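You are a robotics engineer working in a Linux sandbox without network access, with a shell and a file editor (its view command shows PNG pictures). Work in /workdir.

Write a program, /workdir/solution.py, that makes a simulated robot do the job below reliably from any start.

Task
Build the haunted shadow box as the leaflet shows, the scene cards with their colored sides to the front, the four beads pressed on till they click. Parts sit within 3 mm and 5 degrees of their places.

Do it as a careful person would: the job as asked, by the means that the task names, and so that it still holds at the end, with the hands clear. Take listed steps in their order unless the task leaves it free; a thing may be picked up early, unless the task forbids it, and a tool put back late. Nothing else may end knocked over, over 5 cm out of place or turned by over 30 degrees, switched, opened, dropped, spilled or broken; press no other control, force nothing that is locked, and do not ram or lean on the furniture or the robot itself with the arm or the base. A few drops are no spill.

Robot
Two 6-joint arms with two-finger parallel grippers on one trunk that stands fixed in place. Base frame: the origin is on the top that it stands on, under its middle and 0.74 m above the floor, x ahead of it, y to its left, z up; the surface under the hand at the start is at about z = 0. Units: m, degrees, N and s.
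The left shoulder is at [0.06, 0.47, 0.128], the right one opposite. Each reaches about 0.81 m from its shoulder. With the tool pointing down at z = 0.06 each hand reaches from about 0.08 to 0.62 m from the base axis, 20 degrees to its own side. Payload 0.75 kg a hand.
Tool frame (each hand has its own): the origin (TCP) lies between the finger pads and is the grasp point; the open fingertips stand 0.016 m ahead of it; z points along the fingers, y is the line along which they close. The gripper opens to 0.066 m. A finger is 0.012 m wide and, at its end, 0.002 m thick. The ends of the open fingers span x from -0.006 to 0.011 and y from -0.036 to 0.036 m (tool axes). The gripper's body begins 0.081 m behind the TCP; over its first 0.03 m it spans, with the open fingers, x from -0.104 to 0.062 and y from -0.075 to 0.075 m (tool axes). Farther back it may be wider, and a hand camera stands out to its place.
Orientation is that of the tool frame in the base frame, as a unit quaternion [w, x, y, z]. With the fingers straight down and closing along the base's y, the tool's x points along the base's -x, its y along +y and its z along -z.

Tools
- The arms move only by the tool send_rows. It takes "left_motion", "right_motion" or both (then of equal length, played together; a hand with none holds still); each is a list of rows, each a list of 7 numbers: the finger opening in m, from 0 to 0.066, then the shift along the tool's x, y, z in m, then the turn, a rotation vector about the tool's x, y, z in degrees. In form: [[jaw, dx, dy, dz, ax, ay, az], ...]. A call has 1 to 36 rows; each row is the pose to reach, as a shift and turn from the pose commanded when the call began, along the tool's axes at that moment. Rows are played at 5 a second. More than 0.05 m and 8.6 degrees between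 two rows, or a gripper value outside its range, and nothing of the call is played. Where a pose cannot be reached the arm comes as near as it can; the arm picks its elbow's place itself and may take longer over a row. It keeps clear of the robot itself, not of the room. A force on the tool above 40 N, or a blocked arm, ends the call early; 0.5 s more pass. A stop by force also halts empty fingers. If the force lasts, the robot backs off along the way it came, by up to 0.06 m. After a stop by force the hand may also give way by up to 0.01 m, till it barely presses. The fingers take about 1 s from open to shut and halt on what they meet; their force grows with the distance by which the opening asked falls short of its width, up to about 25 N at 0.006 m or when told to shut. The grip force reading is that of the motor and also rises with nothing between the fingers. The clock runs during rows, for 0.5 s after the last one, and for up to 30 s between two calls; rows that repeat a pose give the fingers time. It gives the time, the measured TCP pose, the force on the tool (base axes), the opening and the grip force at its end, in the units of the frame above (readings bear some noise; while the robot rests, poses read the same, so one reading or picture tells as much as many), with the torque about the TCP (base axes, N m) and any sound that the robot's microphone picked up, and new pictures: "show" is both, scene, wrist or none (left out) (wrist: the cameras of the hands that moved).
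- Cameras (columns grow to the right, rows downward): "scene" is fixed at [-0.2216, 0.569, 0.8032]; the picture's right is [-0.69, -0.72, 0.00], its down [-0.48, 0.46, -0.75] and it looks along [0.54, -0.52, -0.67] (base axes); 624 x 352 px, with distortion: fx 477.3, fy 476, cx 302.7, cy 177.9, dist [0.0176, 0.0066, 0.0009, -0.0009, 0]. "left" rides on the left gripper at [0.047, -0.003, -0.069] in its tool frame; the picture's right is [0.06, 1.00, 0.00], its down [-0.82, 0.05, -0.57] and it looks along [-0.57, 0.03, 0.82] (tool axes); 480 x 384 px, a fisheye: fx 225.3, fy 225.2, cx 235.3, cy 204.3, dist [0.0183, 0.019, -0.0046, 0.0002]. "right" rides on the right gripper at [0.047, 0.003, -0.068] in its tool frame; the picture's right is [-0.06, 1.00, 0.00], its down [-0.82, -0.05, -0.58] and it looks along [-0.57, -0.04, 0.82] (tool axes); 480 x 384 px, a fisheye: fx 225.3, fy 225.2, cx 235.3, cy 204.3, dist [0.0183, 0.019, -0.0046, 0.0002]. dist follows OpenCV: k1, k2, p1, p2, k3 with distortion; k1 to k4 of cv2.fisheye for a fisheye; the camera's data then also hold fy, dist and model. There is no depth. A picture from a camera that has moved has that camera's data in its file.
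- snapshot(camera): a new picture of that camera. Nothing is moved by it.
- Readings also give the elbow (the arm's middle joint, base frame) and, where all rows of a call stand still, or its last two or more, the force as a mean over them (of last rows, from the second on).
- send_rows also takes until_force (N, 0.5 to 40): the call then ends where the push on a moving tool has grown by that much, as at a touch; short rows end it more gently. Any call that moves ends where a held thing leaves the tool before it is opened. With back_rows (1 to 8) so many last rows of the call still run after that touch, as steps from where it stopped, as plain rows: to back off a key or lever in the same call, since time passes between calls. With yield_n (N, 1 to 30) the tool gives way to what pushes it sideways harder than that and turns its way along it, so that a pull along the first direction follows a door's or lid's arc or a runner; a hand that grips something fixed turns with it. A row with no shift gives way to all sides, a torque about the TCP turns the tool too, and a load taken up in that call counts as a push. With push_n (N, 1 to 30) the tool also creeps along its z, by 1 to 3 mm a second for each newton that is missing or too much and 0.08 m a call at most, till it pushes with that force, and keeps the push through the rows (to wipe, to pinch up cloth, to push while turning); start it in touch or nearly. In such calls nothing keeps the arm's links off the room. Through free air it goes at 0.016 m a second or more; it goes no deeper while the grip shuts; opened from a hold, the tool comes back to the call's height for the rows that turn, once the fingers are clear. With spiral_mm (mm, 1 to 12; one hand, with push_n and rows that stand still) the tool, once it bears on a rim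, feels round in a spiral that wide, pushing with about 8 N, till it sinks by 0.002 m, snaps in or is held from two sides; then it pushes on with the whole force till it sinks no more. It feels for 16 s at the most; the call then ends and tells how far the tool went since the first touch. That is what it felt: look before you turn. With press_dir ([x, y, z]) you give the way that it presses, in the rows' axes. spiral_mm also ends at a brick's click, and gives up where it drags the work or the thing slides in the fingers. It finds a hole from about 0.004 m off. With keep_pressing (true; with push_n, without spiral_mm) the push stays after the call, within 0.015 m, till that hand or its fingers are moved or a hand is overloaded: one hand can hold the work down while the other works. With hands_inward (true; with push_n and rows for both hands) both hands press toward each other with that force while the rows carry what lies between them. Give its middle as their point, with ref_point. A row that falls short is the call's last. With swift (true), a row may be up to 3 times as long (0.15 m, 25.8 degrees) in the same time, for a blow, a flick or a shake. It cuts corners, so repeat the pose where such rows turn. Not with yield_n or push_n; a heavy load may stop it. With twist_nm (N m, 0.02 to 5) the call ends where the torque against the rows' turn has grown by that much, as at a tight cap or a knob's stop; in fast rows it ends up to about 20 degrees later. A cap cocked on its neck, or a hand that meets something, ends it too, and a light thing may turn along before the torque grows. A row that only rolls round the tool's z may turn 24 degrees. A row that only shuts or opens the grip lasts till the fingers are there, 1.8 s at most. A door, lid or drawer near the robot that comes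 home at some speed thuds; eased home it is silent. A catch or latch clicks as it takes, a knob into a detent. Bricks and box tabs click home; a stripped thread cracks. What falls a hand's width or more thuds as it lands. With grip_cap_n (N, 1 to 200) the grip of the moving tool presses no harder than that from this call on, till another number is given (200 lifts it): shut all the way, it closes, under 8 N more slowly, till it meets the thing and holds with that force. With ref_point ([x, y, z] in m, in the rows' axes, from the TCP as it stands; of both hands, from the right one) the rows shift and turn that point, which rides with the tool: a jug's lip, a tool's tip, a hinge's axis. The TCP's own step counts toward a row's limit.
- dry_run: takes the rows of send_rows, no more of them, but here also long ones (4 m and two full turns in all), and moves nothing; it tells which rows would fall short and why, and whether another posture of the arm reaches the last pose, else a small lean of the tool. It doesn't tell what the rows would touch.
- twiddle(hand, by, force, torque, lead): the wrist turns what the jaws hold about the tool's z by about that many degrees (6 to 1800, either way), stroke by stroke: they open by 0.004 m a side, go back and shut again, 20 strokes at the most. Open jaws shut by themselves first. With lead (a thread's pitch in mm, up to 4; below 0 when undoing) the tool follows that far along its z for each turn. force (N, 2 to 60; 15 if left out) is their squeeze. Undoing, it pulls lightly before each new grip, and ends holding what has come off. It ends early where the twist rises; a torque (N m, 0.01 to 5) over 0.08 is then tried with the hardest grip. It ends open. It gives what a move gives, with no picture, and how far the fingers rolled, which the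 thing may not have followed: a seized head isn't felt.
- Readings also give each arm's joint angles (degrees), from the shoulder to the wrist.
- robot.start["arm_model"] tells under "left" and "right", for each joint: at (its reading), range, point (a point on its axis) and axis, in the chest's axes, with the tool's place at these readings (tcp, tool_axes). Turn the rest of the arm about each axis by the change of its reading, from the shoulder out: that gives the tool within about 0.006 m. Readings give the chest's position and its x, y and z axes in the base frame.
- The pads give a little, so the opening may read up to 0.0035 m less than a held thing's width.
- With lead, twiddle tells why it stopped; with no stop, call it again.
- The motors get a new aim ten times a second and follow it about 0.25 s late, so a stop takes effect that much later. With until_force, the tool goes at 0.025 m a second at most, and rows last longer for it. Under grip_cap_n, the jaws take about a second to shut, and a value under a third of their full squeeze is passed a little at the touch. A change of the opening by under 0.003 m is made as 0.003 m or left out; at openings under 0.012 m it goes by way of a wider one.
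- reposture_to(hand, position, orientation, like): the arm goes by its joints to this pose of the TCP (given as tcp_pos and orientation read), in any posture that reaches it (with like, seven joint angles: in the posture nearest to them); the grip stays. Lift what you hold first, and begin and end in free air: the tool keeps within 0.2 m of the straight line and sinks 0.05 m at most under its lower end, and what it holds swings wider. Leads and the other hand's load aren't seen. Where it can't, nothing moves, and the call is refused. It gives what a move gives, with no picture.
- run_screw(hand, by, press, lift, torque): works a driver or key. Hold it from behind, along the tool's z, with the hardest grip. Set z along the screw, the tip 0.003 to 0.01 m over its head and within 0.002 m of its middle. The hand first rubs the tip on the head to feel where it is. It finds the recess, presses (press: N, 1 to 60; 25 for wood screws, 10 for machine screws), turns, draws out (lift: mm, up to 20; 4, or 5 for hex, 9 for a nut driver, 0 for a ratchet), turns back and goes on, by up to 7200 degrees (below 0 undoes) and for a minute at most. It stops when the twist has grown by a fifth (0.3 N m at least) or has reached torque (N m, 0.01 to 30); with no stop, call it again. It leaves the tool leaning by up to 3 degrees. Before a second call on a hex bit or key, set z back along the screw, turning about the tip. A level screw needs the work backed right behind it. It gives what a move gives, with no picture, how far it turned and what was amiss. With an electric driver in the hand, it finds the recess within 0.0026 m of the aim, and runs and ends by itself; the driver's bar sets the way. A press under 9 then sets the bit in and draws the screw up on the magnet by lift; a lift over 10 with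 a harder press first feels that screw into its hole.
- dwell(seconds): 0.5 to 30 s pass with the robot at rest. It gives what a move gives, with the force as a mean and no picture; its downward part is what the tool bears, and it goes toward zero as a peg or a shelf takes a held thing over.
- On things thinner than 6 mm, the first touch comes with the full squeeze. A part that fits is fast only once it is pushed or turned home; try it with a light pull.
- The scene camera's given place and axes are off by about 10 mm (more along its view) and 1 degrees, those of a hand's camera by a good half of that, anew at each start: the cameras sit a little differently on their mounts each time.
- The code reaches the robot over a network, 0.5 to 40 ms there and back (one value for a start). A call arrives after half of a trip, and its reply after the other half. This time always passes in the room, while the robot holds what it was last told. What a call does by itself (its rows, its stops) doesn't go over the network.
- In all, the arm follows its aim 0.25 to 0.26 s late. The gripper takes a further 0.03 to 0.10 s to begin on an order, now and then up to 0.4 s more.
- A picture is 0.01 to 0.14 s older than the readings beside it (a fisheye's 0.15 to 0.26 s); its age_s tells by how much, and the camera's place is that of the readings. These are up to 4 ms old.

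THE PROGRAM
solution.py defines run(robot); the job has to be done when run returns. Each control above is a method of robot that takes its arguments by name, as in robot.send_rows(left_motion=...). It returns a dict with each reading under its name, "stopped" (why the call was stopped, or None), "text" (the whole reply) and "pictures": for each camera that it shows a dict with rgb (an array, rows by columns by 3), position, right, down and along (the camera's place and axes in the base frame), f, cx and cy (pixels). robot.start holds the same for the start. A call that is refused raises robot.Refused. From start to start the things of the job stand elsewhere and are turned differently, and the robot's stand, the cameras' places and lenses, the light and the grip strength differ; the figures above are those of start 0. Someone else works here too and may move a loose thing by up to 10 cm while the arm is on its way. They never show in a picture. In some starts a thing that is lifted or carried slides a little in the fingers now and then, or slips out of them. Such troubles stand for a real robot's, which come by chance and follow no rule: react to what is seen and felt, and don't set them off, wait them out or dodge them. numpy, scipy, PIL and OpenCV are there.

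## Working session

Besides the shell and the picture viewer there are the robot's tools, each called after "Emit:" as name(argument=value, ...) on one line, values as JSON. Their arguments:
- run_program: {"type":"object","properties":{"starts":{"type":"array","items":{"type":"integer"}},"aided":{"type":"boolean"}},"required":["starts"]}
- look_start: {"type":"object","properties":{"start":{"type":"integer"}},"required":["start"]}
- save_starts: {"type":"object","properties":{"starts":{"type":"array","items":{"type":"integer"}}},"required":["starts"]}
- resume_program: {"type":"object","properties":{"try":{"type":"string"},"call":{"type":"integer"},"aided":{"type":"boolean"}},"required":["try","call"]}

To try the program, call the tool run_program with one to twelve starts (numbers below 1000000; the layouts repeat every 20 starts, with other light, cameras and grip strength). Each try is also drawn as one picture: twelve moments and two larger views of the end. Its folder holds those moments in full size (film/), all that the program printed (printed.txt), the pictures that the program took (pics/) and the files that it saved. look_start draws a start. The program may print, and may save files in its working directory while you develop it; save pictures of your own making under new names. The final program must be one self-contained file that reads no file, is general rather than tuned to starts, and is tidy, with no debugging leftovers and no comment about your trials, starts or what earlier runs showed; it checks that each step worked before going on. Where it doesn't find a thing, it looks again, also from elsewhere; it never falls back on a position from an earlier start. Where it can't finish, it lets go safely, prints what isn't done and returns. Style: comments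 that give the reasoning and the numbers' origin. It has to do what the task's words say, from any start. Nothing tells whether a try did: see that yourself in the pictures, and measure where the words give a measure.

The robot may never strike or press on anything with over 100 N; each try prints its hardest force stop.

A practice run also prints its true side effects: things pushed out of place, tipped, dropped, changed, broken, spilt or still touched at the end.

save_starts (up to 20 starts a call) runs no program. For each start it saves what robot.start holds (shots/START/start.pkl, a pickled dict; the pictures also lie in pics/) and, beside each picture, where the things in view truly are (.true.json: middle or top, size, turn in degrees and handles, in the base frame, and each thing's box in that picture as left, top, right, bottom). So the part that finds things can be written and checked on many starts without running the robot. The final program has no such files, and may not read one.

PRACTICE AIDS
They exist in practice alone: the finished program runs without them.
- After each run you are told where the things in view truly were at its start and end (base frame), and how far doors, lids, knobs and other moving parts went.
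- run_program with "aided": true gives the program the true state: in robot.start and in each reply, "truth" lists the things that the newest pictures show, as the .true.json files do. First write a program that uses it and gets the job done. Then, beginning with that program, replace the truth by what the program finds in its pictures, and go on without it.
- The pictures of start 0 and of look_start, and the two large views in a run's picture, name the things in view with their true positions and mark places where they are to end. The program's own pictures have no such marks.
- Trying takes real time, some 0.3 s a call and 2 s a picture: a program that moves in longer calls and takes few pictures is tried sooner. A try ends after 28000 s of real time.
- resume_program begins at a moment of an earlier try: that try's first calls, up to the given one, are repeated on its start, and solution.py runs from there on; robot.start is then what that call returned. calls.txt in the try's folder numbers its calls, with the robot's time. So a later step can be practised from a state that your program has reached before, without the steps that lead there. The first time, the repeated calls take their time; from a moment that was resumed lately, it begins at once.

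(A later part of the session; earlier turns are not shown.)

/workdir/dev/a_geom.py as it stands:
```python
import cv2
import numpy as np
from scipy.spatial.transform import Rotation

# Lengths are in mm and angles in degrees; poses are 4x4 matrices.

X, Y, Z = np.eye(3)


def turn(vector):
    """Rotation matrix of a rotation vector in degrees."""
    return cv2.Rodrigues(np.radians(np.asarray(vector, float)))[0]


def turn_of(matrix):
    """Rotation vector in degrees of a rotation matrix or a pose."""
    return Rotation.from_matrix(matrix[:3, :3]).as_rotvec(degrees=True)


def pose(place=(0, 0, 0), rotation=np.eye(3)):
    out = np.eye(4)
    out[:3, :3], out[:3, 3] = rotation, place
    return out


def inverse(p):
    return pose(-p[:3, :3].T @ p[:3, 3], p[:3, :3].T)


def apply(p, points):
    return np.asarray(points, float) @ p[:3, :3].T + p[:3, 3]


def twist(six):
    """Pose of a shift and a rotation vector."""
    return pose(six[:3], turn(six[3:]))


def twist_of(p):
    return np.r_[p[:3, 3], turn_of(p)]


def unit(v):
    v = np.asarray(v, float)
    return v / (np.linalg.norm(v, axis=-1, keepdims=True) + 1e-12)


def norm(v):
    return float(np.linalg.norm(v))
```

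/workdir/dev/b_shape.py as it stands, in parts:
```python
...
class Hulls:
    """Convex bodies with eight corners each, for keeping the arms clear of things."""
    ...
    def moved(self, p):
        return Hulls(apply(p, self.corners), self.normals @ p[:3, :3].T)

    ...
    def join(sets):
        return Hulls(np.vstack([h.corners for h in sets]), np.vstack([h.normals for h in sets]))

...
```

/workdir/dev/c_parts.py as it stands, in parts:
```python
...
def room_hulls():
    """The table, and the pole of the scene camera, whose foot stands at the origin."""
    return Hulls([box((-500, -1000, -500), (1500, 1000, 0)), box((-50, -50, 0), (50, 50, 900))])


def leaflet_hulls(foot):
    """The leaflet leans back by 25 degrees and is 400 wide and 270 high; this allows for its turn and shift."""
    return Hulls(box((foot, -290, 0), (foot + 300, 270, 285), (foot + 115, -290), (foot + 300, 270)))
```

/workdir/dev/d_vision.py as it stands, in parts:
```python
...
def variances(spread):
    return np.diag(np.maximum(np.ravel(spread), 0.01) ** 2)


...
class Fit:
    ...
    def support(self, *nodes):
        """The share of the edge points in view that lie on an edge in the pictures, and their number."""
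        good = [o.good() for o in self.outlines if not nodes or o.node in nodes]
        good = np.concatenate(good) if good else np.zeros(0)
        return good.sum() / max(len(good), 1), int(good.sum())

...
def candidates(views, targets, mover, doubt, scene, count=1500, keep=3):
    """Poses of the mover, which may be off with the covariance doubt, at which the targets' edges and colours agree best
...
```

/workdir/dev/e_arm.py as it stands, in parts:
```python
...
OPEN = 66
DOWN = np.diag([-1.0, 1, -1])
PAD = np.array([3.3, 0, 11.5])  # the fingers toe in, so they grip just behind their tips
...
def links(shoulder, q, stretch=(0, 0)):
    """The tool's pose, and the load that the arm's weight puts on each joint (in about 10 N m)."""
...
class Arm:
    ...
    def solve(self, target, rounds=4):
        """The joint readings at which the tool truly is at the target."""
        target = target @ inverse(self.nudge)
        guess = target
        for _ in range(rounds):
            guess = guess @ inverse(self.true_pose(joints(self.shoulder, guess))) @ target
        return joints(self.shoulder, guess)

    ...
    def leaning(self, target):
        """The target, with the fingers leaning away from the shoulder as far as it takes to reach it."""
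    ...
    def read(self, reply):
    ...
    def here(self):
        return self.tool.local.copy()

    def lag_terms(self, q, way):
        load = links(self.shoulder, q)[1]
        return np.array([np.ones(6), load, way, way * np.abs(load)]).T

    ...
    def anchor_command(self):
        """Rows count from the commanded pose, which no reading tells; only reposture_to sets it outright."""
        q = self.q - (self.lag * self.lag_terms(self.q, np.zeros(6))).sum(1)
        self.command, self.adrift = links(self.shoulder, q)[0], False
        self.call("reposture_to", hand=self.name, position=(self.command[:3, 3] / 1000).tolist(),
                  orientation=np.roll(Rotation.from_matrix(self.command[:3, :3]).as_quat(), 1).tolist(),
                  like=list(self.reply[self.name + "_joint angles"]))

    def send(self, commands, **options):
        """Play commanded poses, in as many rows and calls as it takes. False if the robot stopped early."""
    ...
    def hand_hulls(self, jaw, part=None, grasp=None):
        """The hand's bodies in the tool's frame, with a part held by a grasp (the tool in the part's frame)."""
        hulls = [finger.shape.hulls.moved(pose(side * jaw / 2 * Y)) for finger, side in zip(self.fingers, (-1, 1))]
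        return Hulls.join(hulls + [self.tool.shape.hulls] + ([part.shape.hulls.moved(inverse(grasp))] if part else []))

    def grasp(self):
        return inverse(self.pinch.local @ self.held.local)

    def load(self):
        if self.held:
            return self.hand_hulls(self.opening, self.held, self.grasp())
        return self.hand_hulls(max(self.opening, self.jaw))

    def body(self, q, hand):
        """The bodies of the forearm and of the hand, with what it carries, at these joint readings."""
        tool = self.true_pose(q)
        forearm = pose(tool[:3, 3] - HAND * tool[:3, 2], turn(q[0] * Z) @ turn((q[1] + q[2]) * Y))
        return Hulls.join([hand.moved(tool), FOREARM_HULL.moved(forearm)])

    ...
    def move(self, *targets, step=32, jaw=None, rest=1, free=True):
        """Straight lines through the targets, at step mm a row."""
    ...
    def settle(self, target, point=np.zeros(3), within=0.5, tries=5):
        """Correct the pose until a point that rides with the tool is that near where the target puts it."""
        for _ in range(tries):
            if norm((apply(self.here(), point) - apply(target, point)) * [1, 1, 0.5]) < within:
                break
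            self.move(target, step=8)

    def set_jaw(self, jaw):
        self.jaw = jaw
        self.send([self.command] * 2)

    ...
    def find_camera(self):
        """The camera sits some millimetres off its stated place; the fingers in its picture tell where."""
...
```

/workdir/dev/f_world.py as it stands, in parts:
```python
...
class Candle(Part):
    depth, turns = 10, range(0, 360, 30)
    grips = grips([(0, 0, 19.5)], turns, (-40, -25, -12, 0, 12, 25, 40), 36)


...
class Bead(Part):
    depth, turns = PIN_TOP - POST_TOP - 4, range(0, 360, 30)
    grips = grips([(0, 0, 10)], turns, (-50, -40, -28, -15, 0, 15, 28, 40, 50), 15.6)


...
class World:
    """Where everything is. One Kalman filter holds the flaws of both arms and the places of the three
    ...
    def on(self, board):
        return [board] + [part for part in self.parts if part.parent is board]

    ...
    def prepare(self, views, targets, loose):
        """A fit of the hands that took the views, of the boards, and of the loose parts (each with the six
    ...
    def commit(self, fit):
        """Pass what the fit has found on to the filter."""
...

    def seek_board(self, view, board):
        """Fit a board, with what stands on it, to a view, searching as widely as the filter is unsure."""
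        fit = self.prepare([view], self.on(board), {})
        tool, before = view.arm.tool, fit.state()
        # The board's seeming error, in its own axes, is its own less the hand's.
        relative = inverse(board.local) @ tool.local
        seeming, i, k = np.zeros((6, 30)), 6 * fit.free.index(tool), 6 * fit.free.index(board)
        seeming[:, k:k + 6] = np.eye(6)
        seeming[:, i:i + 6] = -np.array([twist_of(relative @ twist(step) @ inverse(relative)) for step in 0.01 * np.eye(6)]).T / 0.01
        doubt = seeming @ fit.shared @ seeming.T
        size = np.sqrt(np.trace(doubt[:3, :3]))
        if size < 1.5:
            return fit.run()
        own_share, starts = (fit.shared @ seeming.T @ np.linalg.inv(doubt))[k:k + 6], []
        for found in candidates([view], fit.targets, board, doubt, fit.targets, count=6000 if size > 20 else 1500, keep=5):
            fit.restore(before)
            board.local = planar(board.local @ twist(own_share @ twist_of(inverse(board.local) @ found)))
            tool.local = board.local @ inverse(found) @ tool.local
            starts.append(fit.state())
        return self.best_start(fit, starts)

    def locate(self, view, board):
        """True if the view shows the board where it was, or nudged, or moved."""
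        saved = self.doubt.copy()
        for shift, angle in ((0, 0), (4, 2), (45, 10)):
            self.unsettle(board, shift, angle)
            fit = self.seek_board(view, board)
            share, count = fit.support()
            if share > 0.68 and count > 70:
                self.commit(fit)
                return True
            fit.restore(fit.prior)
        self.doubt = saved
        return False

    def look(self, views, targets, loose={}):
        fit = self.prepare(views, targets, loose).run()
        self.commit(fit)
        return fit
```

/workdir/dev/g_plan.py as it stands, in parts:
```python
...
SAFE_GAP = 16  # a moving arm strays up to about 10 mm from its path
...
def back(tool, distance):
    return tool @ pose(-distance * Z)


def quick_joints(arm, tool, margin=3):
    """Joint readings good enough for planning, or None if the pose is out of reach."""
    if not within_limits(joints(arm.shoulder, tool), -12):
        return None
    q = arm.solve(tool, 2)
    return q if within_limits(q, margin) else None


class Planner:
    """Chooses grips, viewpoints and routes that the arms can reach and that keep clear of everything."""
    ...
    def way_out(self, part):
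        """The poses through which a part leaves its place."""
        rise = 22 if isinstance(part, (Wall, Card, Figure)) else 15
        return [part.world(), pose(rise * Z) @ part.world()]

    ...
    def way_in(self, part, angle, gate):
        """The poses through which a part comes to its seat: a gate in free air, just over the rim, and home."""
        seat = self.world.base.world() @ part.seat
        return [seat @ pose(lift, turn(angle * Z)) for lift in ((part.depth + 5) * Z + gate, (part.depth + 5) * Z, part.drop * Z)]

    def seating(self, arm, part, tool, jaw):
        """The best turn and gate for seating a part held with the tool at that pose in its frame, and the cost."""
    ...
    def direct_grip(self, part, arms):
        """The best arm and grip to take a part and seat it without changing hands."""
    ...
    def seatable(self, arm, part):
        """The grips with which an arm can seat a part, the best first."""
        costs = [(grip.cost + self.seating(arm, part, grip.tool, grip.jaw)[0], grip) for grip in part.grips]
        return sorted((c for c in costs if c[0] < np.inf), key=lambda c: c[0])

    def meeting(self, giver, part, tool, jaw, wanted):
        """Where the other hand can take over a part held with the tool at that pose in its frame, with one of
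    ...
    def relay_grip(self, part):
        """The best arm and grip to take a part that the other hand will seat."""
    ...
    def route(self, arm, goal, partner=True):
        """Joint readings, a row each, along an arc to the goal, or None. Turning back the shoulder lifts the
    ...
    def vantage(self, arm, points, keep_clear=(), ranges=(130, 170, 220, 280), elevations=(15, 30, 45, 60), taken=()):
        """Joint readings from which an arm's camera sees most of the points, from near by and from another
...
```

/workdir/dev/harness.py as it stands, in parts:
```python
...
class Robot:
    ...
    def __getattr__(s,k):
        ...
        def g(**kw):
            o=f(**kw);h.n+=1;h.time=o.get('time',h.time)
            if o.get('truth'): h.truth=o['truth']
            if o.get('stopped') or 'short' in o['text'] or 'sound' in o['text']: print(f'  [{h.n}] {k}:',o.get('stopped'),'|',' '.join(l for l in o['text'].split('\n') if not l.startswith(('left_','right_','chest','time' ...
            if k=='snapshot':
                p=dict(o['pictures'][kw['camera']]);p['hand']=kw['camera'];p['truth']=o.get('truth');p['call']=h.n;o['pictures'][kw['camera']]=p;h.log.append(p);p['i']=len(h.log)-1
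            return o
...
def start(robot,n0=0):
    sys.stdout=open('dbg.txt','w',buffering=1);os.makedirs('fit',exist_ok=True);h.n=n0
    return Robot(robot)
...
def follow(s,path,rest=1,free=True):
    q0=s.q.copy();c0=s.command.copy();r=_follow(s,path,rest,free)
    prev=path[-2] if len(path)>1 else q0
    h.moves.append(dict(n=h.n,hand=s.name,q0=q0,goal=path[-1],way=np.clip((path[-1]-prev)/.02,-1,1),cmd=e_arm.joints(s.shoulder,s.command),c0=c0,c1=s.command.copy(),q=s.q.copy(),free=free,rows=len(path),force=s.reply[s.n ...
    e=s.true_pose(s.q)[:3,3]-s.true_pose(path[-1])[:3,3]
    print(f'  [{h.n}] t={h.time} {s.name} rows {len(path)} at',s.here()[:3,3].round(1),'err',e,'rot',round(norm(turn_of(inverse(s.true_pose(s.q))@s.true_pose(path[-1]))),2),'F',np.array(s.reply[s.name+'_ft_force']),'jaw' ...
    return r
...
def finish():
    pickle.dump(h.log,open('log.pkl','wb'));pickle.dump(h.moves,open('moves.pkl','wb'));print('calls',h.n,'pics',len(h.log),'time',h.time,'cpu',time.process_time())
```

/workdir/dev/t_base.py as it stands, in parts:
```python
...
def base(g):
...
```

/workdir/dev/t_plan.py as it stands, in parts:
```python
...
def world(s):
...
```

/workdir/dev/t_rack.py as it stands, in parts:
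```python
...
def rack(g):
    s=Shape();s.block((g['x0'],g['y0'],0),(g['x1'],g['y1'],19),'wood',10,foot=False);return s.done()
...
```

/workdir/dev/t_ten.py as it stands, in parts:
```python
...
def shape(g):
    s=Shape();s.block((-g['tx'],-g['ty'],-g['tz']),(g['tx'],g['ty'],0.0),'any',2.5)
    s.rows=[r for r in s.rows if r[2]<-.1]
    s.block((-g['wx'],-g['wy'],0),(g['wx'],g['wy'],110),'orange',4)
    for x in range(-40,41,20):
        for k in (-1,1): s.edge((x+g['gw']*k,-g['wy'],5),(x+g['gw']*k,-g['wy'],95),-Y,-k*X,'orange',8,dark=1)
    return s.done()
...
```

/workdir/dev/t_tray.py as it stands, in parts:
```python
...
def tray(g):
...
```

```bash
cd /workdir/dev; python3 - <<'E'
s=open('f_world.py').read()
s=s.replace('''    depth, turns = 10, range(0, 360, 30)
    grips = grips([(0, 0, 19.5)], turns, (-40, -25, -12, 0, 12, 25, 40), 36)
''','''    depth, drop, turns, gates = 10, 3, range(0, 360, 10), (12 * Z,)
    grips = grips([(0, 0, 20)], range(0, 360, 20), (-30, -24, -18, -12, -6, 0, 6, 12, 18, 24, 30), 36, slack=10)
''')
s=s.replace("depth, turns = PIN_TOP - POST_TOP - 4, range(0, 360, 30)","depth, turns = PIN_TOP - POST_TOP - 4, range(0, 360, 20)")
s=s.replace('''    def seek_board(self, view, board):''','''    def seek_board(self, views, board, targets, loose):''')
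s=s.replace('''        fit = self.prepare([view], self.on(board), {})
        tool, before''','''        fit, view = self.prepare(views, targets, loose), views[0]
        tool, before''')
s=s.replace("candidates([view], fit.targets, board, doubt, fit.targets,","candidates([view], self.on(board), board, doubt, self.scene,")
s=s.replace('''    def locate(self, view, board):
        """True if the view shows the board where it was, or nudged, or moved."""''','''    def locate(self, views, board, more=(), loose={}):
        """The fit, if the views show the board where it was, or nudged, or moved."""''')
s=s.replace('''            fit = self.seek_board(view, board)
            share, count = fit.support()
            if share > 0.68 and count > 70:
                self.commit(fit)
                return True''','''            fit = self.seek_board(views, board, self.on(board) + list(more), loose)
            share, count = fit.support(*self.on(board))
            if share > 0.62 and count > 60:
                self.commit(fit)
                return fit''')
s=s.replace('''        self.doubt = saved
        return False''','''        self.doubt = saved
        return None''')
open('f_world.py','w').write(s)
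s=open('harness.py').read()
s=s.replace("or 'sound' in o['text']: print","or o.get('sound'): print")
open('harness.py','w').write(s)
E
cat > h_job.py <<'E'
from g_plan import *

# How far a part may sit from where it is thought to be: in its place, and in the fingers (tool axes).
IN_PLACE = [1.0, 1.0, 0.2, 0.5, 1.0, 0.7]
IN_HAND = [1.2, 0.25, 1.2, 1.2, 2.0, 0.7]


class Setback(Exception):
    pass


class Job:
    def __init__(self, robot):
        self.world = World(robot)
        self.plan = Planner(self.world)

    def travel(self, arm, goal, jaw=None):
        if jaw is not None:
            arm.jaw = jaw
        if arm.adrift:
            arm.anchor_command()
        path = self.plan.route(arm, goal)
        if path is None and self.plan.route(arm, goal, partner=False) is not None:
            self.park(arm.other)
            path = self.plan.route(arm, goal)
        if path is None:
            raise Setback(f"no free route for the {arm.name} arm")
        arm.nudge = np.eye(4)
        if not arm.follow(path):
            raise Setback(f"the {arm.name} arm was stopped on its way")

    def park(self, arm):
        goal = np.array([-30 * arm.side, -35, 125, 0, 75, np.clip(arm.q[5], -60, 60)])
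        if np.abs(goal - arm.q)[:5].max() > 5:
            self.travel(arm, goal)

    def make_room(self, arm, qs, hand):
        """Park the other arm if it is in the way of these postures."""
        other = arm.other.body(arm.other.q, arm.other.load())
        if min(arm.body(q, hand).gap(other) for q in qs) < SAFE_GAP:
            self.park(arm.other)

    def survey(self):
        w = self.world
        for arm in w.arms:
            arm.anchor_command()
            arm.find_camera()
        for arm, place, heading, lean, boards in (
                (w.left, (340, 230, 270), 0, 10, [w.rack]), (w.right, (330, -300, 260), 0, 5, [w.tray]),
                (w.right, (330, -300, 190), 60, 0, [w.tray]), (w.right, (320, -120, 230), 70, 10, [w.base]),
                (w.left, (320, 200, 220), -80, 0, [w.rack]), (w.left, (320, 30, 240), -40, 25, [w.base]),
                (w.left, (250, 130, 210), -120, 0, [w.base, w.rack]), (w.right, (250, -200, 200), -40, 0, [w.base, w.tray])):
            outward = turn(lean * unit(np.cross(place - arm.shoulder, Z)))
            goal = arm.solve(arm.leaning(pose(place, outward @ turn(heading * Z) @ DOWN)))
            self.make_room(arm, [goal], arm.hand_hulls(OPEN))
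            self.travel(arm, goal, OPEN)
            views = w.views(arm)
            for board in boards:
                if not w.locate(views, board):
                    print("not found", board.name)
        w.room = Hulls.join([room_hulls(), leaflet_hulls(min(w.rack.local[0, 3] + 155, w.tray.local[0, 3] + 170))])

    def close_on(self, arm, part, grip):
        """From in front of a part, go in and shut the fingers on it."""
        tool = part.world() @ grip.tool
        arm.move(back(tool, 25), step=12, jaw=grip.jaw, rest=2)
        arm.settle(back(tool, 25), within=1.0)
        arm.move(tool, step=7)
        arm.settle(tool, PAD, within=0.9, tries=3)
        arm.set_jaw(0)
        print("grip", part.name, arm.opening, grip.width, arm.reply[arm.name + "_gripper_force"])
        if not -2.6 < arm.opening - grip.width < 1.5 or arm.opening < 0.8:
            raise Setback(f"the fingers missed the {part.name}")
        # The fingers centre the part and turn it square to their pads.
        slide = twist_of(inverse(pose(PAD)) @ inverse(arm.here()) @ tool @ pose(PAD)) * [1, 0, 1, 0.5, 1, 0]
        arm.pinch.local = pose(PAD) @ twist(slide)
        part.parent, part.local = arm.pinch, inverse(grip.tool @ pose(PAD))
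        arm.held, arm.grip, arm.hold_doubt = part, grip, variances(IN_HAND)

    def stand_off(self, arm, tool):
        """Joint readings in front of a grip from which the open hand sees the part."""
        obstacles, hand = self.plan.obstacles(), arm.hand_hulls(OPEN)
        for distance in (60, 75, 90, 110):
            q = quick_joints(arm, back(tool, distance), 0)
            if q is not None and arm.body(q, hand).gap(obstacles) > 12:
                return q
        return arm.solve(back(tool, 60))

    def pick(self, arm, part, grip):
        w, tool = self.world, part.world() @ grip.tool
        goal = self.stand_off(arm, tool)
        self.make_room(arm, [goal, arm.solve(tool)], arm.hand_hulls(OPEN))
        self.travel(arm, goal, OPEN)
        fit = w.locate(w.views(arm), part.parent, loose={part: IN_PLACE})
        if not fit:
            raise Setback(f"the {part.name} is not where it was")
        way = self.plan.way_out(part)
        self.close_on(arm, part, grip)
        arm.move(way[1] @ inverse(way[0]) @ arm.here(), step=5, free=False)

    def hand_over(self, giver, part):
        w, taker = self.world, giver.other
        _, at, grip = self.plan.meeting(giver, part, giver.grasp(), giver.grip.jaw, self.plan.seatable(taker, part))
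        if grip is None:
            raise Setback(f"the {part.name} cannot change hands")
        goal = giver.solve(at @ giver.grasp())
        self.make_room(giver, [goal], giver.load())
        self.travel(giver, goal)
        self.travel(taker, taker.solve(back(part.world() @ grip.tool, 70)), OPEN)
        w.look(w.views(taker, giver), [part] + w.on(w.base), {giver.pinch: giver.hold_doubt})
        self.close_on(taker, part, grip)
        giver.held = None
        giver.set_jaw(giver.grip.jaw + 6)
        giver.move(back(giver.here(), 50), step=12)

    def fetch(self, part):
        _, arm, grip = self.plan.direct_grip(part, self.world.arms)
        relay = grip is None
        if relay:
            _, arm, grip = self.plan.relay_grip(part)
        if grip is None:
            raise Setback(f"there is no way to take the {part.name}")
        self.pick(arm, part, grip)
        if relay:
            self.hand_over(arm, part)
        return arm.other if relay else arm

    def check_hold(self, arm, viewers):
        w, part = self.world, arm.held
        doubt = arm.hold_doubt + variances(np.array(IN_HAND) / 3)
        fit = w.locate(w.views(*viewers), w.base, [part], {arm.pinch: doubt})
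        if not fit:
            raise Setback("the base is not where it was")
        arm.hold_doubt = fit.covariance[-6:, -6:]
        return fit

    def bring(self, arm):
        """Carry the held part to just over its seat, with the other hand's camera watching."""
        w, part, watcher = self.world, arm.held, arm.other
        _, angle, gate = self.plan.seating(arm, part, arm.grasp(), arm.grip.jaw)
        if gate is None:
            raise Setback(f"the {part.name} cannot be seated as it is held")
        way = lambda k: self.plan.way_in(part, angle, gate)[k]
        qs = [arm.solve(way(k) @ arm.grasp()) for k in range(3)] + [arm.solve(back(way(2) @ arm.grasp(), 45))]
        bodies = [arm.body(q, arm.load()) for q in qs]
        saved, arm.tool.local = arm.here(), way(1) @ arm.grasp()
        low = part.shape.at[part.shape.at[:, 2] < part.tip[2] + 14]
        goal = self.plan.vantage(watcher, apply(way(1), part.tip + (low - part.tip) * 1.1 - 3 * Z)[::max(1, len(low) // 30)], bodies)
        arm.tool.local = saved
        self.make_room(arm, qs, arm.load())
        self.travel(arm, qs[0])
        viewers = [arm]
        if goal is not None:
            self.travel(watcher, goal, OPEN)
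            viewers = [watcher, arm]
        self.check_hold(arm, viewers)
        arm.settle(way(0) @ arm.grasp(), apply(inverse(arm.grasp()), part.tip), within=1.2, tries=3)
        arm.move(way(1) @ arm.grasp(), step=5)
        self.check_hold(arm, viewers)
        return angle, viewers

    def offset(self, part, angle=0):
        """Where the part's tip is from where it belongs, and how the part is turned, in the seat's axes."""
        seat = self.world.base.world() @ part.seat @ pose(part.tip, turn(angle * Z))
        return twist_of(inverse(seat) @ part.world() @ pose(part.tip))

    def aim(self, arm, angle, shift, tilt=(0, 0, 0)):
        """The tool's pose that puts the held part's tip at a shift from where it belongs."""
        part = arm.held
        seat = self.world.base.world() @ part.seat @ pose(rotation=turn(angle * Z))
        return seat @ pose(part.tip + shift, turn(tilt)) @ pose(-part.tip) @ arm.grasp()

    def release(self, arm):
        part = arm.held
        arm.set_jaw(arm.grip.jaw)
        arm.held, part.parent = None, self.world.base
        arm.move(back(arm.here(), 45), step=9)
E
cat > ../solution.py <<'E'
import sys; sys.path.insert(0,'/workdir/dev')
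import harness,traceback,pickle
from h_job import *
def run(robot):
    robot=harness.start(robot)
    try: job(robot)
    except Exception: traceback.print_exc(file=sys.stdout)
    harness.finish()
def job(robot):
    J=Job(robot);w=J.world;J.survey()
    for part in w.parts:
        print('=====',part.name)
        arm=J.fetch(part);angle,viewers=J.bring(arm);tip=apply(inverse(arm.grasp()),part.tip)
        for attempt in range(3):
            arm.settle(J.aim(arm,angle,(part.depth+3)*Z),tip,within=.5,tries=6);print('hover',J.offset(part,angle))
            arm.move(J.aim(arm,angle,(part.depth-6)*Z),step=2,free=False);o=J.offset(part,angle);print('probe',o)
            if o[2]<part.depth-3: break
        else:
            d=(arm.here()[:3,:3].T@-Z).tolist()
            arm.send([arm.command]*3,push_n=8,spiral_mm=5,press_dir=d);print(arm.reply['text'][-400:]);print('spiral',J.offset(part,angle));arm.adrift=True
            q=arm.q-(arm.lag*arm.lag_terms(arm.q,np.zeros(6))).sum(1);arm.command=links(arm.shoulder,q)[0]
        J.check_hold(arm,viewers);o=J.offset(part,angle);print('seen',o)
        if o[2]>part.depth-2: print('FAILED');return
        arm.move(J.aim(arm,angle,(part.drop-1)*Z),step=5,free=False);print('down',J.offset(part,angle))
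        J.check_hold(arm,viewers);print('seen',J.offset(part,angle))
        J.release(arm);part.local=part.seat.copy()
        w.locate(w.views(viewers[0]),w.base,loose={part:[1,1,3,1,1,1]});print('end',J.offset(part))
E
```

```text
(no output)
```

Emit:
run_program(starts=[1,2,4,5])

```text
start 1: the program ran to its end; ended at 196 s after 128 calls; force stops 0; side effects: shadow wall1 is still touched; picture: runs/012_start1/film.png
truly, at the start (base frame, m): shadow box base middle [0.34, -0.028, 0.073], turned -97.0 degrees; grooved wall middle [0.24, 0.332, 0.067], turned -82.0 degrees; grooved wall middle [0.363, 0.349, 0.067], turned -82.0 degrees; white scene card middle [0.368, 0.213, 0.059], turned -82.0 degrees; green scene card middle [0.23, 0.194, 0.059], turned -82.0 degrees; black scene card middle [0.412, 0.22, 0.059], turned -82.0 degrees; purple scene card middle [0.321, 0.207, 0.059], turned -82.0 degrees; blue scene card middle [0.275, 0.2, 0.059], turned -82.0 degrees; battery candle middle [0.363, -0.426, 0.041], turned -82.0 degrees; battery candle middle [0.431, -0.416, 0.041], turned -82.0 degrees; shadow box roof middle [0.37, -0.288, 0.032], turned -82.0 degrees; ghost figure middle [0.282, -0.362, 0.032], turned -82.0 degrees; pumpkin figure middle [0.264, -0.237, 0.03], turned -82.0 degrees; cat figure middle [0.273, -0.299, 0.034], turned -82.0 degrees; bat figure middle [0.291, -0.429, 0.027], turned -82.0 degrees; cap bead middle [0.215, -0.253, 0.028], turned 98.0 degrees
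truly, at the end (base frame, m): shadow box base middle [0.34, -0.028, 0.073], turned -97.0 degrees; grooved wall middle [0.331, -0.107, 0.07], turned 83.0 degrees; grooved wall middle [0.353, 0.082, 0.093], turned -97.0 degrees; white scene card middle [0.368, 0.213, 0.059], turned -82.0 degrees; green scene card middle [0.23, 0.194, 0.059], turned -82.0 degrees; black scene card middle [0.412, 0.22, 0.059], turned -82.0 degrees; purple scene card middle [0.321, 0.207, 0.059], turned -82.0 degrees; blue scene card middle [0.275, 0.2, 0.059], turned -82.0 degrees; battery candle middle [0.423, -0.004, 0.03], turned 73.0 degrees; battery candle middle [0.416, -0.069, 0.03], turned 175.0 degrees; shadow box roof middle [0.37, -0.288, 0.032], turned -82.0 degrees; ghost figure middle [0.282, -0.362, 0.032], turned -82.0 degrees; pumpkin figure middle [0.264, -0.237, 0.03], turned -82.0 degrees; cat figure middle [0.273, -0.299, 0.034], turned -82.0 degrees; bat figure middle [0.291, -0.429, 0.027], turned -82.0 degrees; cap bead middle [0.215, -0.253, 0.028], turned 98.0 degrees

start 2: the program ran to its end; ended at 289 s after 191 calls; force stops 0; side effects: scene tree is still touched; picture: runs/012_start2/film.png
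truly, at the start (base frame, m): shadow box base middle [0.289, -0.036, 0.073], turned -91.0 degrees; grooved wall middle [0.261, 0.345, 0.067], turned -90.0 degrees; grooved wall middle [0.385, 0.345, 0.067], turned -90.0 degrees; white scene card middle [0.371, 0.21, 0.059], turned -90.0 degrees; green scene card middle [0.231, 0.21, 0.059], turned -90.0 degrees; black scene card middle [0.415, 0.21, 0.059], turned -90.0 degrees; purple scene card middle [0.323, 0.21, 0.059], turned -90.0 degrees; blue scene card middle [0.277, 0.21, 0.059], turned -90.0 degrees; battery candle middle [0.335, -0.422, 0.041], turned -91.0 degrees; battery candle middle [0.403, -0.424, 0.041], turned -91.0 degrees; shadow box roof middle [0.364, -0.287, 0.032], turned -91.0 degrees; ghost figure middle [0.265, -0.346, 0.032], turned -91.0 degrees; pumpkin figure middle [0.268, -0.22, 0.03], turned -91.0 degrees; cat figure middle [0.266, -0.283, 0.034], turned -91.0 degrees; bat figure middle [0.263, -0.413, 0.027], turned -91.0 degrees; cap bead middle [0.217, -0.227, 0.028], turned 89.0 degrees
truly, at the end (base frame, m): shadow box base middle [0.289, -0.036, 0.073], turned -91.0 degrees; grooved wall middle [0.287, -0.116, 0.07], turned 89.0 degrees; grooved wall middle [0.29, 0.044, 0.07], turned -90.0 degrees; white scene card middle [0.371, 0.21, 0.059], turned -90.0 degrees; green scene card middle [0.231, 0.21, 0.059], turned -90.0 degrees; black scene card middle [0.415, 0.21, 0.059], turned -90.0 degrees; purple scene card middle [0.309, -0.035, 0.211], turned -91.0 degrees; blue scene card middle [0.328, -0.036, 0.076], turned -91.0 degrees; battery candle middle [0.368, -0.006, 0.03], turned 78.0 degrees; battery candle middle [0.367, -0.07, 0.03], turned -51.0 degrees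; shadow box roof middle [0.364, -0.287, 0.032], turned -91.0 degrees; ghost figure middle [0.265, -0.346, 0.032], turned -91.0 degrees; pumpkin figure middle [0.268, -0.22, 0.03], turned -91.0 degrees; cat figure middle [0.266, -0.283, 0.034], turned -91.0 degrees; bat figure middle [0.263, -0.413, 0.027], turned -91.0 degrees; cap bead middle [0.217, -0.227, 0.028], turned 89.0 degrees

start 4: the program ran to its end; ended at 154 s after 98 calls; force stops 0; side effects: shadow light1 is still touched; picture: runs/012_start4/film.png
truly, at the start (base frame, m): shadow box base middle [0.382, -0.024, 0.073], turned -79.0 degrees; grooved wall middle [0.312, 0.343, 0.067], turned -91.0 degrees; grooved wall middle [0.436, 0.341, 0.067], turned -91.0 degrees; white scene card middle [0.42, 0.206, 0.059], turned -91.0 degrees; green scene card middle [0.28, 0.208, 0.059], turned -91.0 degrees; black scene card middle [0.464, 0.205, 0.059], turned -91.0 degrees; purple scene card middle [0.372, 0.207, 0.059], turned -91.0 degrees; blue scene card middle [0.326, 0.208, 0.059], turned -91.0 degrees; battery candle middle [0.409, -0.398, 0.041], turned -86.0 degrees; battery candle middle [0.477, -0.394, 0.041], turned -86.0 degrees; shadow box roof middle [0.426, -0.261, 0.032], turned -86.0 degrees; ghost figure middle [0.332, -0.328, 0.032], turned -86.0 degrees; pumpkin figure middle [0.324, -0.202, 0.03], turned -86.0 degrees; cat figure middle [0.328, -0.265, 0.034], turned -86.0 degrees; bat figure middle [0.337, -0.396, 0.027], turned -86.0 degrees; cap bead middle [0.274, -0.214, 0.028], turned 94.0 degrees
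truly, at the end (base frame, m): shadow box base middle [0.384, -0.03, 0.073], turned -82.0 degrees; grooved wall middle [0.312, 0.343, 0.067], turned -91.0 degrees; grooved wall middle [0.436, 0.341, 0.067], turned -91.0 degrees; white scene card middle [0.42, 0.206, 0.059], turned -91.0 degrees; green scene card middle [0.28, 0.208, 0.059], turned -91.0 degrees; black scene card middle [0.464, 0.205, 0.059], turned -91.0 degrees; purple scene card middle [0.372, 0.207, 0.059], turned -91.0 degrees; blue scene card middle [0.326, 0.208, 0.059], turned -91.0 degrees; battery candle middle [0.457, 0.013, 0.03], turned 59.0 degrees; battery candle middle [0.466, -0.043, 0.044], turned 34.0 degrees; shadow box roof middle [0.426, -0.261, 0.032], turned -86.0 degrees; ghost figure middle [0.332, -0.328, 0.032], turned -86.0 degrees; pumpkin figure middle [0.324, -0.202, 0.03], turned -86.0 degrees; cat figure middle [0.328, -0.265, 0.034], turned -86.0 degrees; bat figure middle [0.337, -0.396, 0.027], turned -86.0 degrees; cap bead middle [0.274, -0.214, 0.028], turned 94.0 degrees

start 5: the program ran to its end; ended at 370 s after 260 calls; force stops 0; side effects: scene graves is still touched; picture: runs/012_start5/film.png
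truly, at the start (base frame, m): shadow box base middle [0.293, -0.034, 0.073], turned -89.0 degrees; grooved wall middle [0.261, 0.33, 0.067], turned -90.0 degrees; grooved wall middle [0.385, 0.33, 0.067], turned -90.0 degrees; white scene card middle [0.371, 0.195, 0.059], turned -90.0 degrees; green scene card middle [0.231, 0.195, 0.059], turned -90.0 degrees; black scene card middle [0.415, 0.195, 0.059], turned -90.0 degrees; purple scene card middle [0.323, 0.195, 0.059], turned -90.0 degrees; blue scene card middle [0.277, 0.195, 0.059], turned -90.0 degrees; battery candle middle [0.319, -0.422, 0.041], turned -98.0 degrees; battery candle middle [0.387, -0.432, 0.041], turned -98.0 degrees; shadow box roof middle [0.365, -0.291, 0.032], turned -98.0 degrees; ghost figure middle [0.259, -0.338, 0.032], turned -98.0 degrees; pumpkin figure middle [0.278, -0.213, 0.03], turned -98.0 degrees; cat figure middle [0.268, -0.275, 0.034], turned -98.0 degrees; bat figure middle [0.249, -0.405, 0.027], turned -98.0 degrees; cap bead middle [0.226, -0.214, 0.028], turned 82.0 degrees
truly, at the end (base frame, m): shadow box base middle [0.293, -0.034, 0.073], turned -89.0 degrees; grooved wall middle [0.294, -0.114, 0.07], turned 91.0 degrees; grooved wall middle [0.292, 0.046, 0.07], turned -89.0 degrees; white scene card middle [0.371, 0.195, 0.059], turned -90.0 degrees; green scene card middle [0.274, -0.034, 0.21], turned -89.0 degrees; black scene card middle [0.293, -0.034, 0.076], turned -89.0 degrees; purple scene card middle [0.313, -0.033, 0.076], turned -89.0 degrees; blue scene card middle [0.333, -0.033, 0.076], turned -89.0 degrees; shadow box roof middle [0.365, -0.291, 0.032], turned -98.0 degrees; ghost figure middle [0.259, -0.338, 0.032], turned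 -98.0 degrees; pumpkin figure middle [0.278, -0.213, 0.03], turned -98.0 degrees; cat figure middle [0.268, -0.275, 0.034], turned -98.0 degrees; bat figure middle [0.249, -0.405, 0.027], turned -98.0 degrees; cap bead middle [0.226, -0.214, 0.028], turned 82.0 degrees; cap bead middle [0.217, -0.273, 0.028], turned 82.0 degrees; cap bead middle [0.208, -0.333, 0.028], turned 82.0 degrees
```

```bash
cd /workdir/runs; for s in 1 2 4 5; do echo "#### $s"; grep -v "^  \[\|^      " 012_start$s/dbg.txt | cut -c1-220 | tail -70; done
```

```text
#### 1
===== candle
grip candle 34.0 36 23.7
hover [ 0.35 -0.1  13.01  0.25 -0.04 -0.02]
probe [ 0.66  0.44  2.67  0.19 -0.04 -0.13]
seen [ 0.66  0.64  2.31  0.32  0.04 -0.12]
down [ 0.72 -0.15  0.62 -0.05  0.03  0.05]
seen [ 0.89 -0.24  0.43  0.08 -0.01  0.01]
end [ 0.33  0.22 -4.02  0.06  0.06 -0.  ]
===== candle
grip candle 34.0 36 24.2
hover [ 0.85 -0.35 12.61 -0.12 -0.25  0.01]
probe [-0.08 -0.28  4.37  0.1   0.19  0.02]
seen [-0.15 -0.07  4.53  0.23 -1.07 -0.01]
down [-0.59 -1.1   2.24  0.19  0.06 -0.02]
seen [-0.52 -1.06  2.16  0.21 -0.22 -0.03]
end [ 0.43  0.19 -3.22  0.1   0.22  0.  ]
===== wall
grip wall 13.2 14 24.0
grip wall 13.2 14 23.7
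hover [-0.09  0.74 14.98  0.23  0.02  0.02]
probe [ 0.02  0.47  4.65  0.14 -0.    0.08]
seen [ 0.27  0.42  4.44  0.15 -0.08  0.07]
down [ 0.01 -0.43  0.57 -0.08  0.02  0.01]
seen [ 0.11 -0.48  0.64 -0.15 -0.04  0.03]
end [-0.03 -0.09  0.35  0.07  0.09  0.3 ]
===== wall
grip wall 13.2 14 24.1
Traceback (most recent call last):
  File "solution.py", line 6, in run
    try: job(robot)
  File "solution.py", line 13, in job
    arm=J.fetch(part);angle,viewers=J.bring(arm);tip=apply(inverse(arm.grasp()),part.tip)
  File "/workdir/dev/h_job.py", line 154, in bring
    self.travel(watcher, goal, OPEN)
    ~~~~~~~~~~~^^^^^^^^^^^^^^^^^^^^^
  File "/workdir/dev/h_job.py", line 30, in travel
    raise Setback(f"the {arm.name} arm was stopped on its way")
h_job.Setback: the right arm was stopped on its way
calls 128 pics 45 time 195.6 cpu 14.318530127
#### 2
===== candle
grip candle 33.9 36 26.0
hover [-0.1   0.04 12.63  0.09  0.2   0.15]
probe [0.13 0.72 3.47 0.31 0.14 0.02]
seen [-0.11  0.62  3.92  0.4   0.14  0.02]
down [-0.49  0.25  2.51  0.36  0.16  0.  ]
seen [-0.33  0.34  1.78  0.78  0.08 -0.01]
end [ 0.06  0.13 -2.62  0.13  0.06 -0.  ]
===== candle
grip candle 34.2 36 26.2
hover [-0.08 -0.47 12.99 -0.1  -0.02 -0.03]
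probe [-0.19 -0.51  3.77 -0.09  0.03 -0.01]
seen [-0.15 -0.48  3.48 -0.13  0.33 -0.02]
down [-0.93 -0.51  1.66 -0.21  0.17  0.05]
seen [-0.93 -0.35  1.66 -0.17  0.44  0.03]
end [-0.37  0.18 -2.95 -0.05 -0.15  0.  ]
===== wall
grip wall 13.0 14 26.3
grip wall 13.0 14 25.7
hover [ 0.12  0.26 16.32  0.   -0.06 -0.26]
probe [ 0.09 -0.3   6.44 -0.08 -0.04 -0.33]
seen [ 0.18 -0.08  6.49 -0.   -0.04 -0.31]
down [ 0.4  -0.09  0.99  0.01 -0.05 -0.2 ]
seen [ 0.19 -0.28  0.92 -0.09 -0.07 -0.17]
end [ 0.05 -0.03  0.59  0.1   0.02 -0.21]
===== wall
grip wall 13.0 14 26.1
hover [-0.25 -0.47 16.03 -0.12  0.04 -0.01]
probe [0.11 0.12 6.63 0.08 0.09 0.06]
seen [-0.14  0.57  6.83  0.3   0.11  0.03]
down [-0.44  0.3   0.79  0.23  0.2   0.01]
seen [-0.07  0.04  0.66  0.21 -0.08  0.06]
end [-0.2  -0.01  0.1  -0.43 -0.02  0.07]
===== blue card
grip blue card 2.0 3 25.7
hover [  1.09   0.06 112.9    0.02  -0.18   0.  ]
probe [ -0.14   0.13 104.4   -0.04  -0.04  -0.17]
seen [  0.32  -0.54 104.64  -0.15  -0.11  -0.11]
down [ 0.42  0.87  6.83  0.15 -0.14 -0.18]
seen [ 0.74  1.43  6.03  0.36 -0.23 -0.2 ]
end [ 0.01 -0.    0.28 -0.3   0.02  0.11]
===== purple card
grip purple card 2.0 3 26.0
Traceback (most recent call last):
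  File "solution.py", line 6, in run
    try: job(robot)
  File "solution.py", line 13, in job
    arm=J.fetch(part);angle,viewers=J.bring(arm);tip=apply(inverse(arm.grasp()),part.tip)
  File "/workdir/dev/h_job.py", line 154, in bring
    self.travel(watcher, goal, OPEN)
    ~~~~~~~~~~~^^^^^^^^^^^^^^^^^^^^^
  File "/workdir/dev/h_job.py", line 30, in travel
    raise Setback(f"the {arm.name} arm was stopped on its way")
h_job.Setback: the right arm was stopped on its way
calls 191 pics 65 time 289.1 cpu 18.93160562
#### 4
===== candle
grip candle 34.0 36 27.7
hover [-0.56  0.67 13.73  0.02 -0.01 -0.05]
probe [-0.18  0.42  3.86 -0.13  0.06  0.18]
seen [-0.23  0.42  3.86 -0.36  0.06  0.19]
down [-0.82  1.06  1.25  0.05 -0.04 -0.27]
seen [-0.6   1.08  1.4  -0.19 -0.19 -0.24]
end [ 0.01 -0.03 -2.42  0.34 -0.11 -0.  ]
===== candle
grip candle 34.0 36 27.9
hover [-0.76  0.69  9.65  0.42  0.01 -0.13]
probe [-0.55  0.59 10.7  -0.31 -0.23  0.11]
hover [-0.69 -0.86 16.04 -0.08  0.1  -0.02]
probe [ 0.56 -1.56 10.31 -0.84 -0.27 -0.18]
hover [-0.02  0.33 12.51  0.14  0.03  0.15]
probe [ 0.09 -1.73 10.15 -0.71 -0.09 -0.17]
07]
right_opening: 0.0338
right_gripper_force: 27.9
right_joint angles: [45.1, 49.4, 0.0, 45.3, 2.2, 80.5, 160.6]
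right_elbow: [0.2479, -0.2809, 0.2779]
right joints allow a turn about the tool's z of: [10.0, -330.0]
the right tool went since the first touch: [-0.0017, -0.0041, -0.0002]
chest position: [-0.0001, 0.0001, 0.1281]
chest axes: [[1.0, 0.0, 0.0001], [0.0, 1.0, 0.0], [-0.0001, 0.0, 1.0]]
spiral [-1.9   1.61 10.1  -1.83 -0.94  0.61]
seen [ 8.3  -3.25  9.72 -1.68 -1.01  3.71]
FAILED
calls 98 pics 29 time 153.8 cpu 8.902915731
#### 5
grip candle 34.0 36 33.4
hover [ 0.13  0.04 13.23  0.71  0.15  0.13]
probe [ 0.73 -0.13  1.38  0.11 -0.03  0.37]
seen [ 1.02 -0.01  0.94  0.24  0.08  0.37]
down [ 0.97 -0.01  2.83 -0.06 -0.03 -0.07]
seen [ 0.88  0.12  1.99  0.22 -0.   -0.05]
end [-0.58  0.05 -1.98  0.12 -0.23 -0.  ]
===== candle
grip candle 34.0 36 33.1
hover [ 0.39 -0.27 13.04  0.03 -0.01 -0.09]
probe [ 0.5  -0.16  3.34 -0.02  0.16 -0.05]
seen [ 0.43  0.09  3.01 -0.12  0.4  -0.05]
down [-0.53 -0.03  2.22 -0.08  0.17  0.01]
seen [-0.21 -0.16  1.69 -0.19  0.39  0.02]
end [ 0.84  0.12 -4.07 -0.35  0.38 -0.  ]
===== wall
grip wall 13.0 14 32.9
grip wall 13.0 14 32.8
hover [ 0.54  0.03 16.07  0.1  -0.02  0.03]
probe [ 0.51 -0.03  6.83  0.18 -0.11 -0.15]
seen [ 0.5   0.13  7.02  0.24 -0.07 -0.16]
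down [-0.23 -0.35  1.05  0.01  0.06 -0.  ]
seen [ 0.1  -0.41  1.05 -0.   -0.12  0.05]
end [-0.03 -0.25  0.56  0.09  0.    0.03]
===== wall
grip wall 13.0 14 32.6
hover [-0.45  0.6  15.51  0.14  0.11 -0.1 ]
probe [0.28 0.77 5.66 0.22 0.02 0.27]
seen [0.14 0.96 5.58 0.29 0.06 0.36]
down [-0.51  0.41  0.46  0.15  0.01  0.18]
seen [-0.08  0.66  0.46  0.3  -0.17  0.24]
end [-0.11  0.15 -0.31 -0.61 -0.11  0.03]
===== blue card
grip blue card 1.9 3 32.5
hover [ -0.5    0.15 111.71   0.06   0.01  -0.05]
probe [ -0.79   0.47 104.78  -0.08  -0.2   -0.33]
seen [ -0.17  -0.29 104.88  -0.23  -0.31  -0.19]
down [0.34 0.82 6.39 0.12 0.2  0.06]
seen [ 0.    2.35  5.71  0.88  0.17 -0.02]
end [ 0.    0.    0.06 -0.16  0.    0.06]
===== purple card
grip purple card 1.9 3 33.1
hover [ -0.59  -0.7  113.7   -0.23   0.11  -0.03]
probe [ -0.8    1.05 105.8   -0.03  -0.02  -0.16]
seen [ -0.99   0.78 105.33  -0.03   0.17  -0.06]
down [ 0.08  0.48  7.01 -0.01  0.1   0.37]
seen [ 0.31 -0.23  8.03 -0.21  0.02  0.28]
end [-0.49 -0.05  1.33 -0.12 -0.22  0.24]
===== black card
grip black card 1.9 3 32.8
hover [  0.35  -1.01 110.54  -0.16  -0.05  -0.  ]
probe [ -0.99   0.06 106.41  -0.33  -0.03  -0.22]
seen [ -1.16  -0.11 106.48  -0.49   0.07  -0.23]
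down [-0.4   1.14  8.18 -0.09  0.18  0.03]
seen [-0.12  0.92  8.48 -0.27  0.15  0.35]
end [-0.57  0.22  1.29 -0.   -0.32  0.37]
===== green card
grip green card 1.9 3 33.1
Traceback (most recent call last):
  File "solution.py", line 6, in run
    try: job(robot)
  File "solution.py", line 13, in job
    arm=J.fetch(part);angle,viewers=J.bring(arm);tip=apply(inverse(arm.grasp()),part.tip)
  File "/workdir/dev/h_job.py", line 154, in bring
    self.travel(watcher, goal, OPEN)
    ~~~~~~~~~~~^^^^^^^^^^^^^^^^^^^^^
  File "/workdir/dev/h_job.py", line 30, in travel
    raise Setback(f"the {arm.name} arm was stopped on its way")
h_job.Setback: the right arm was stopped on its way
calls 260 pics 85 time 369.6 cpu 23.433766127
```

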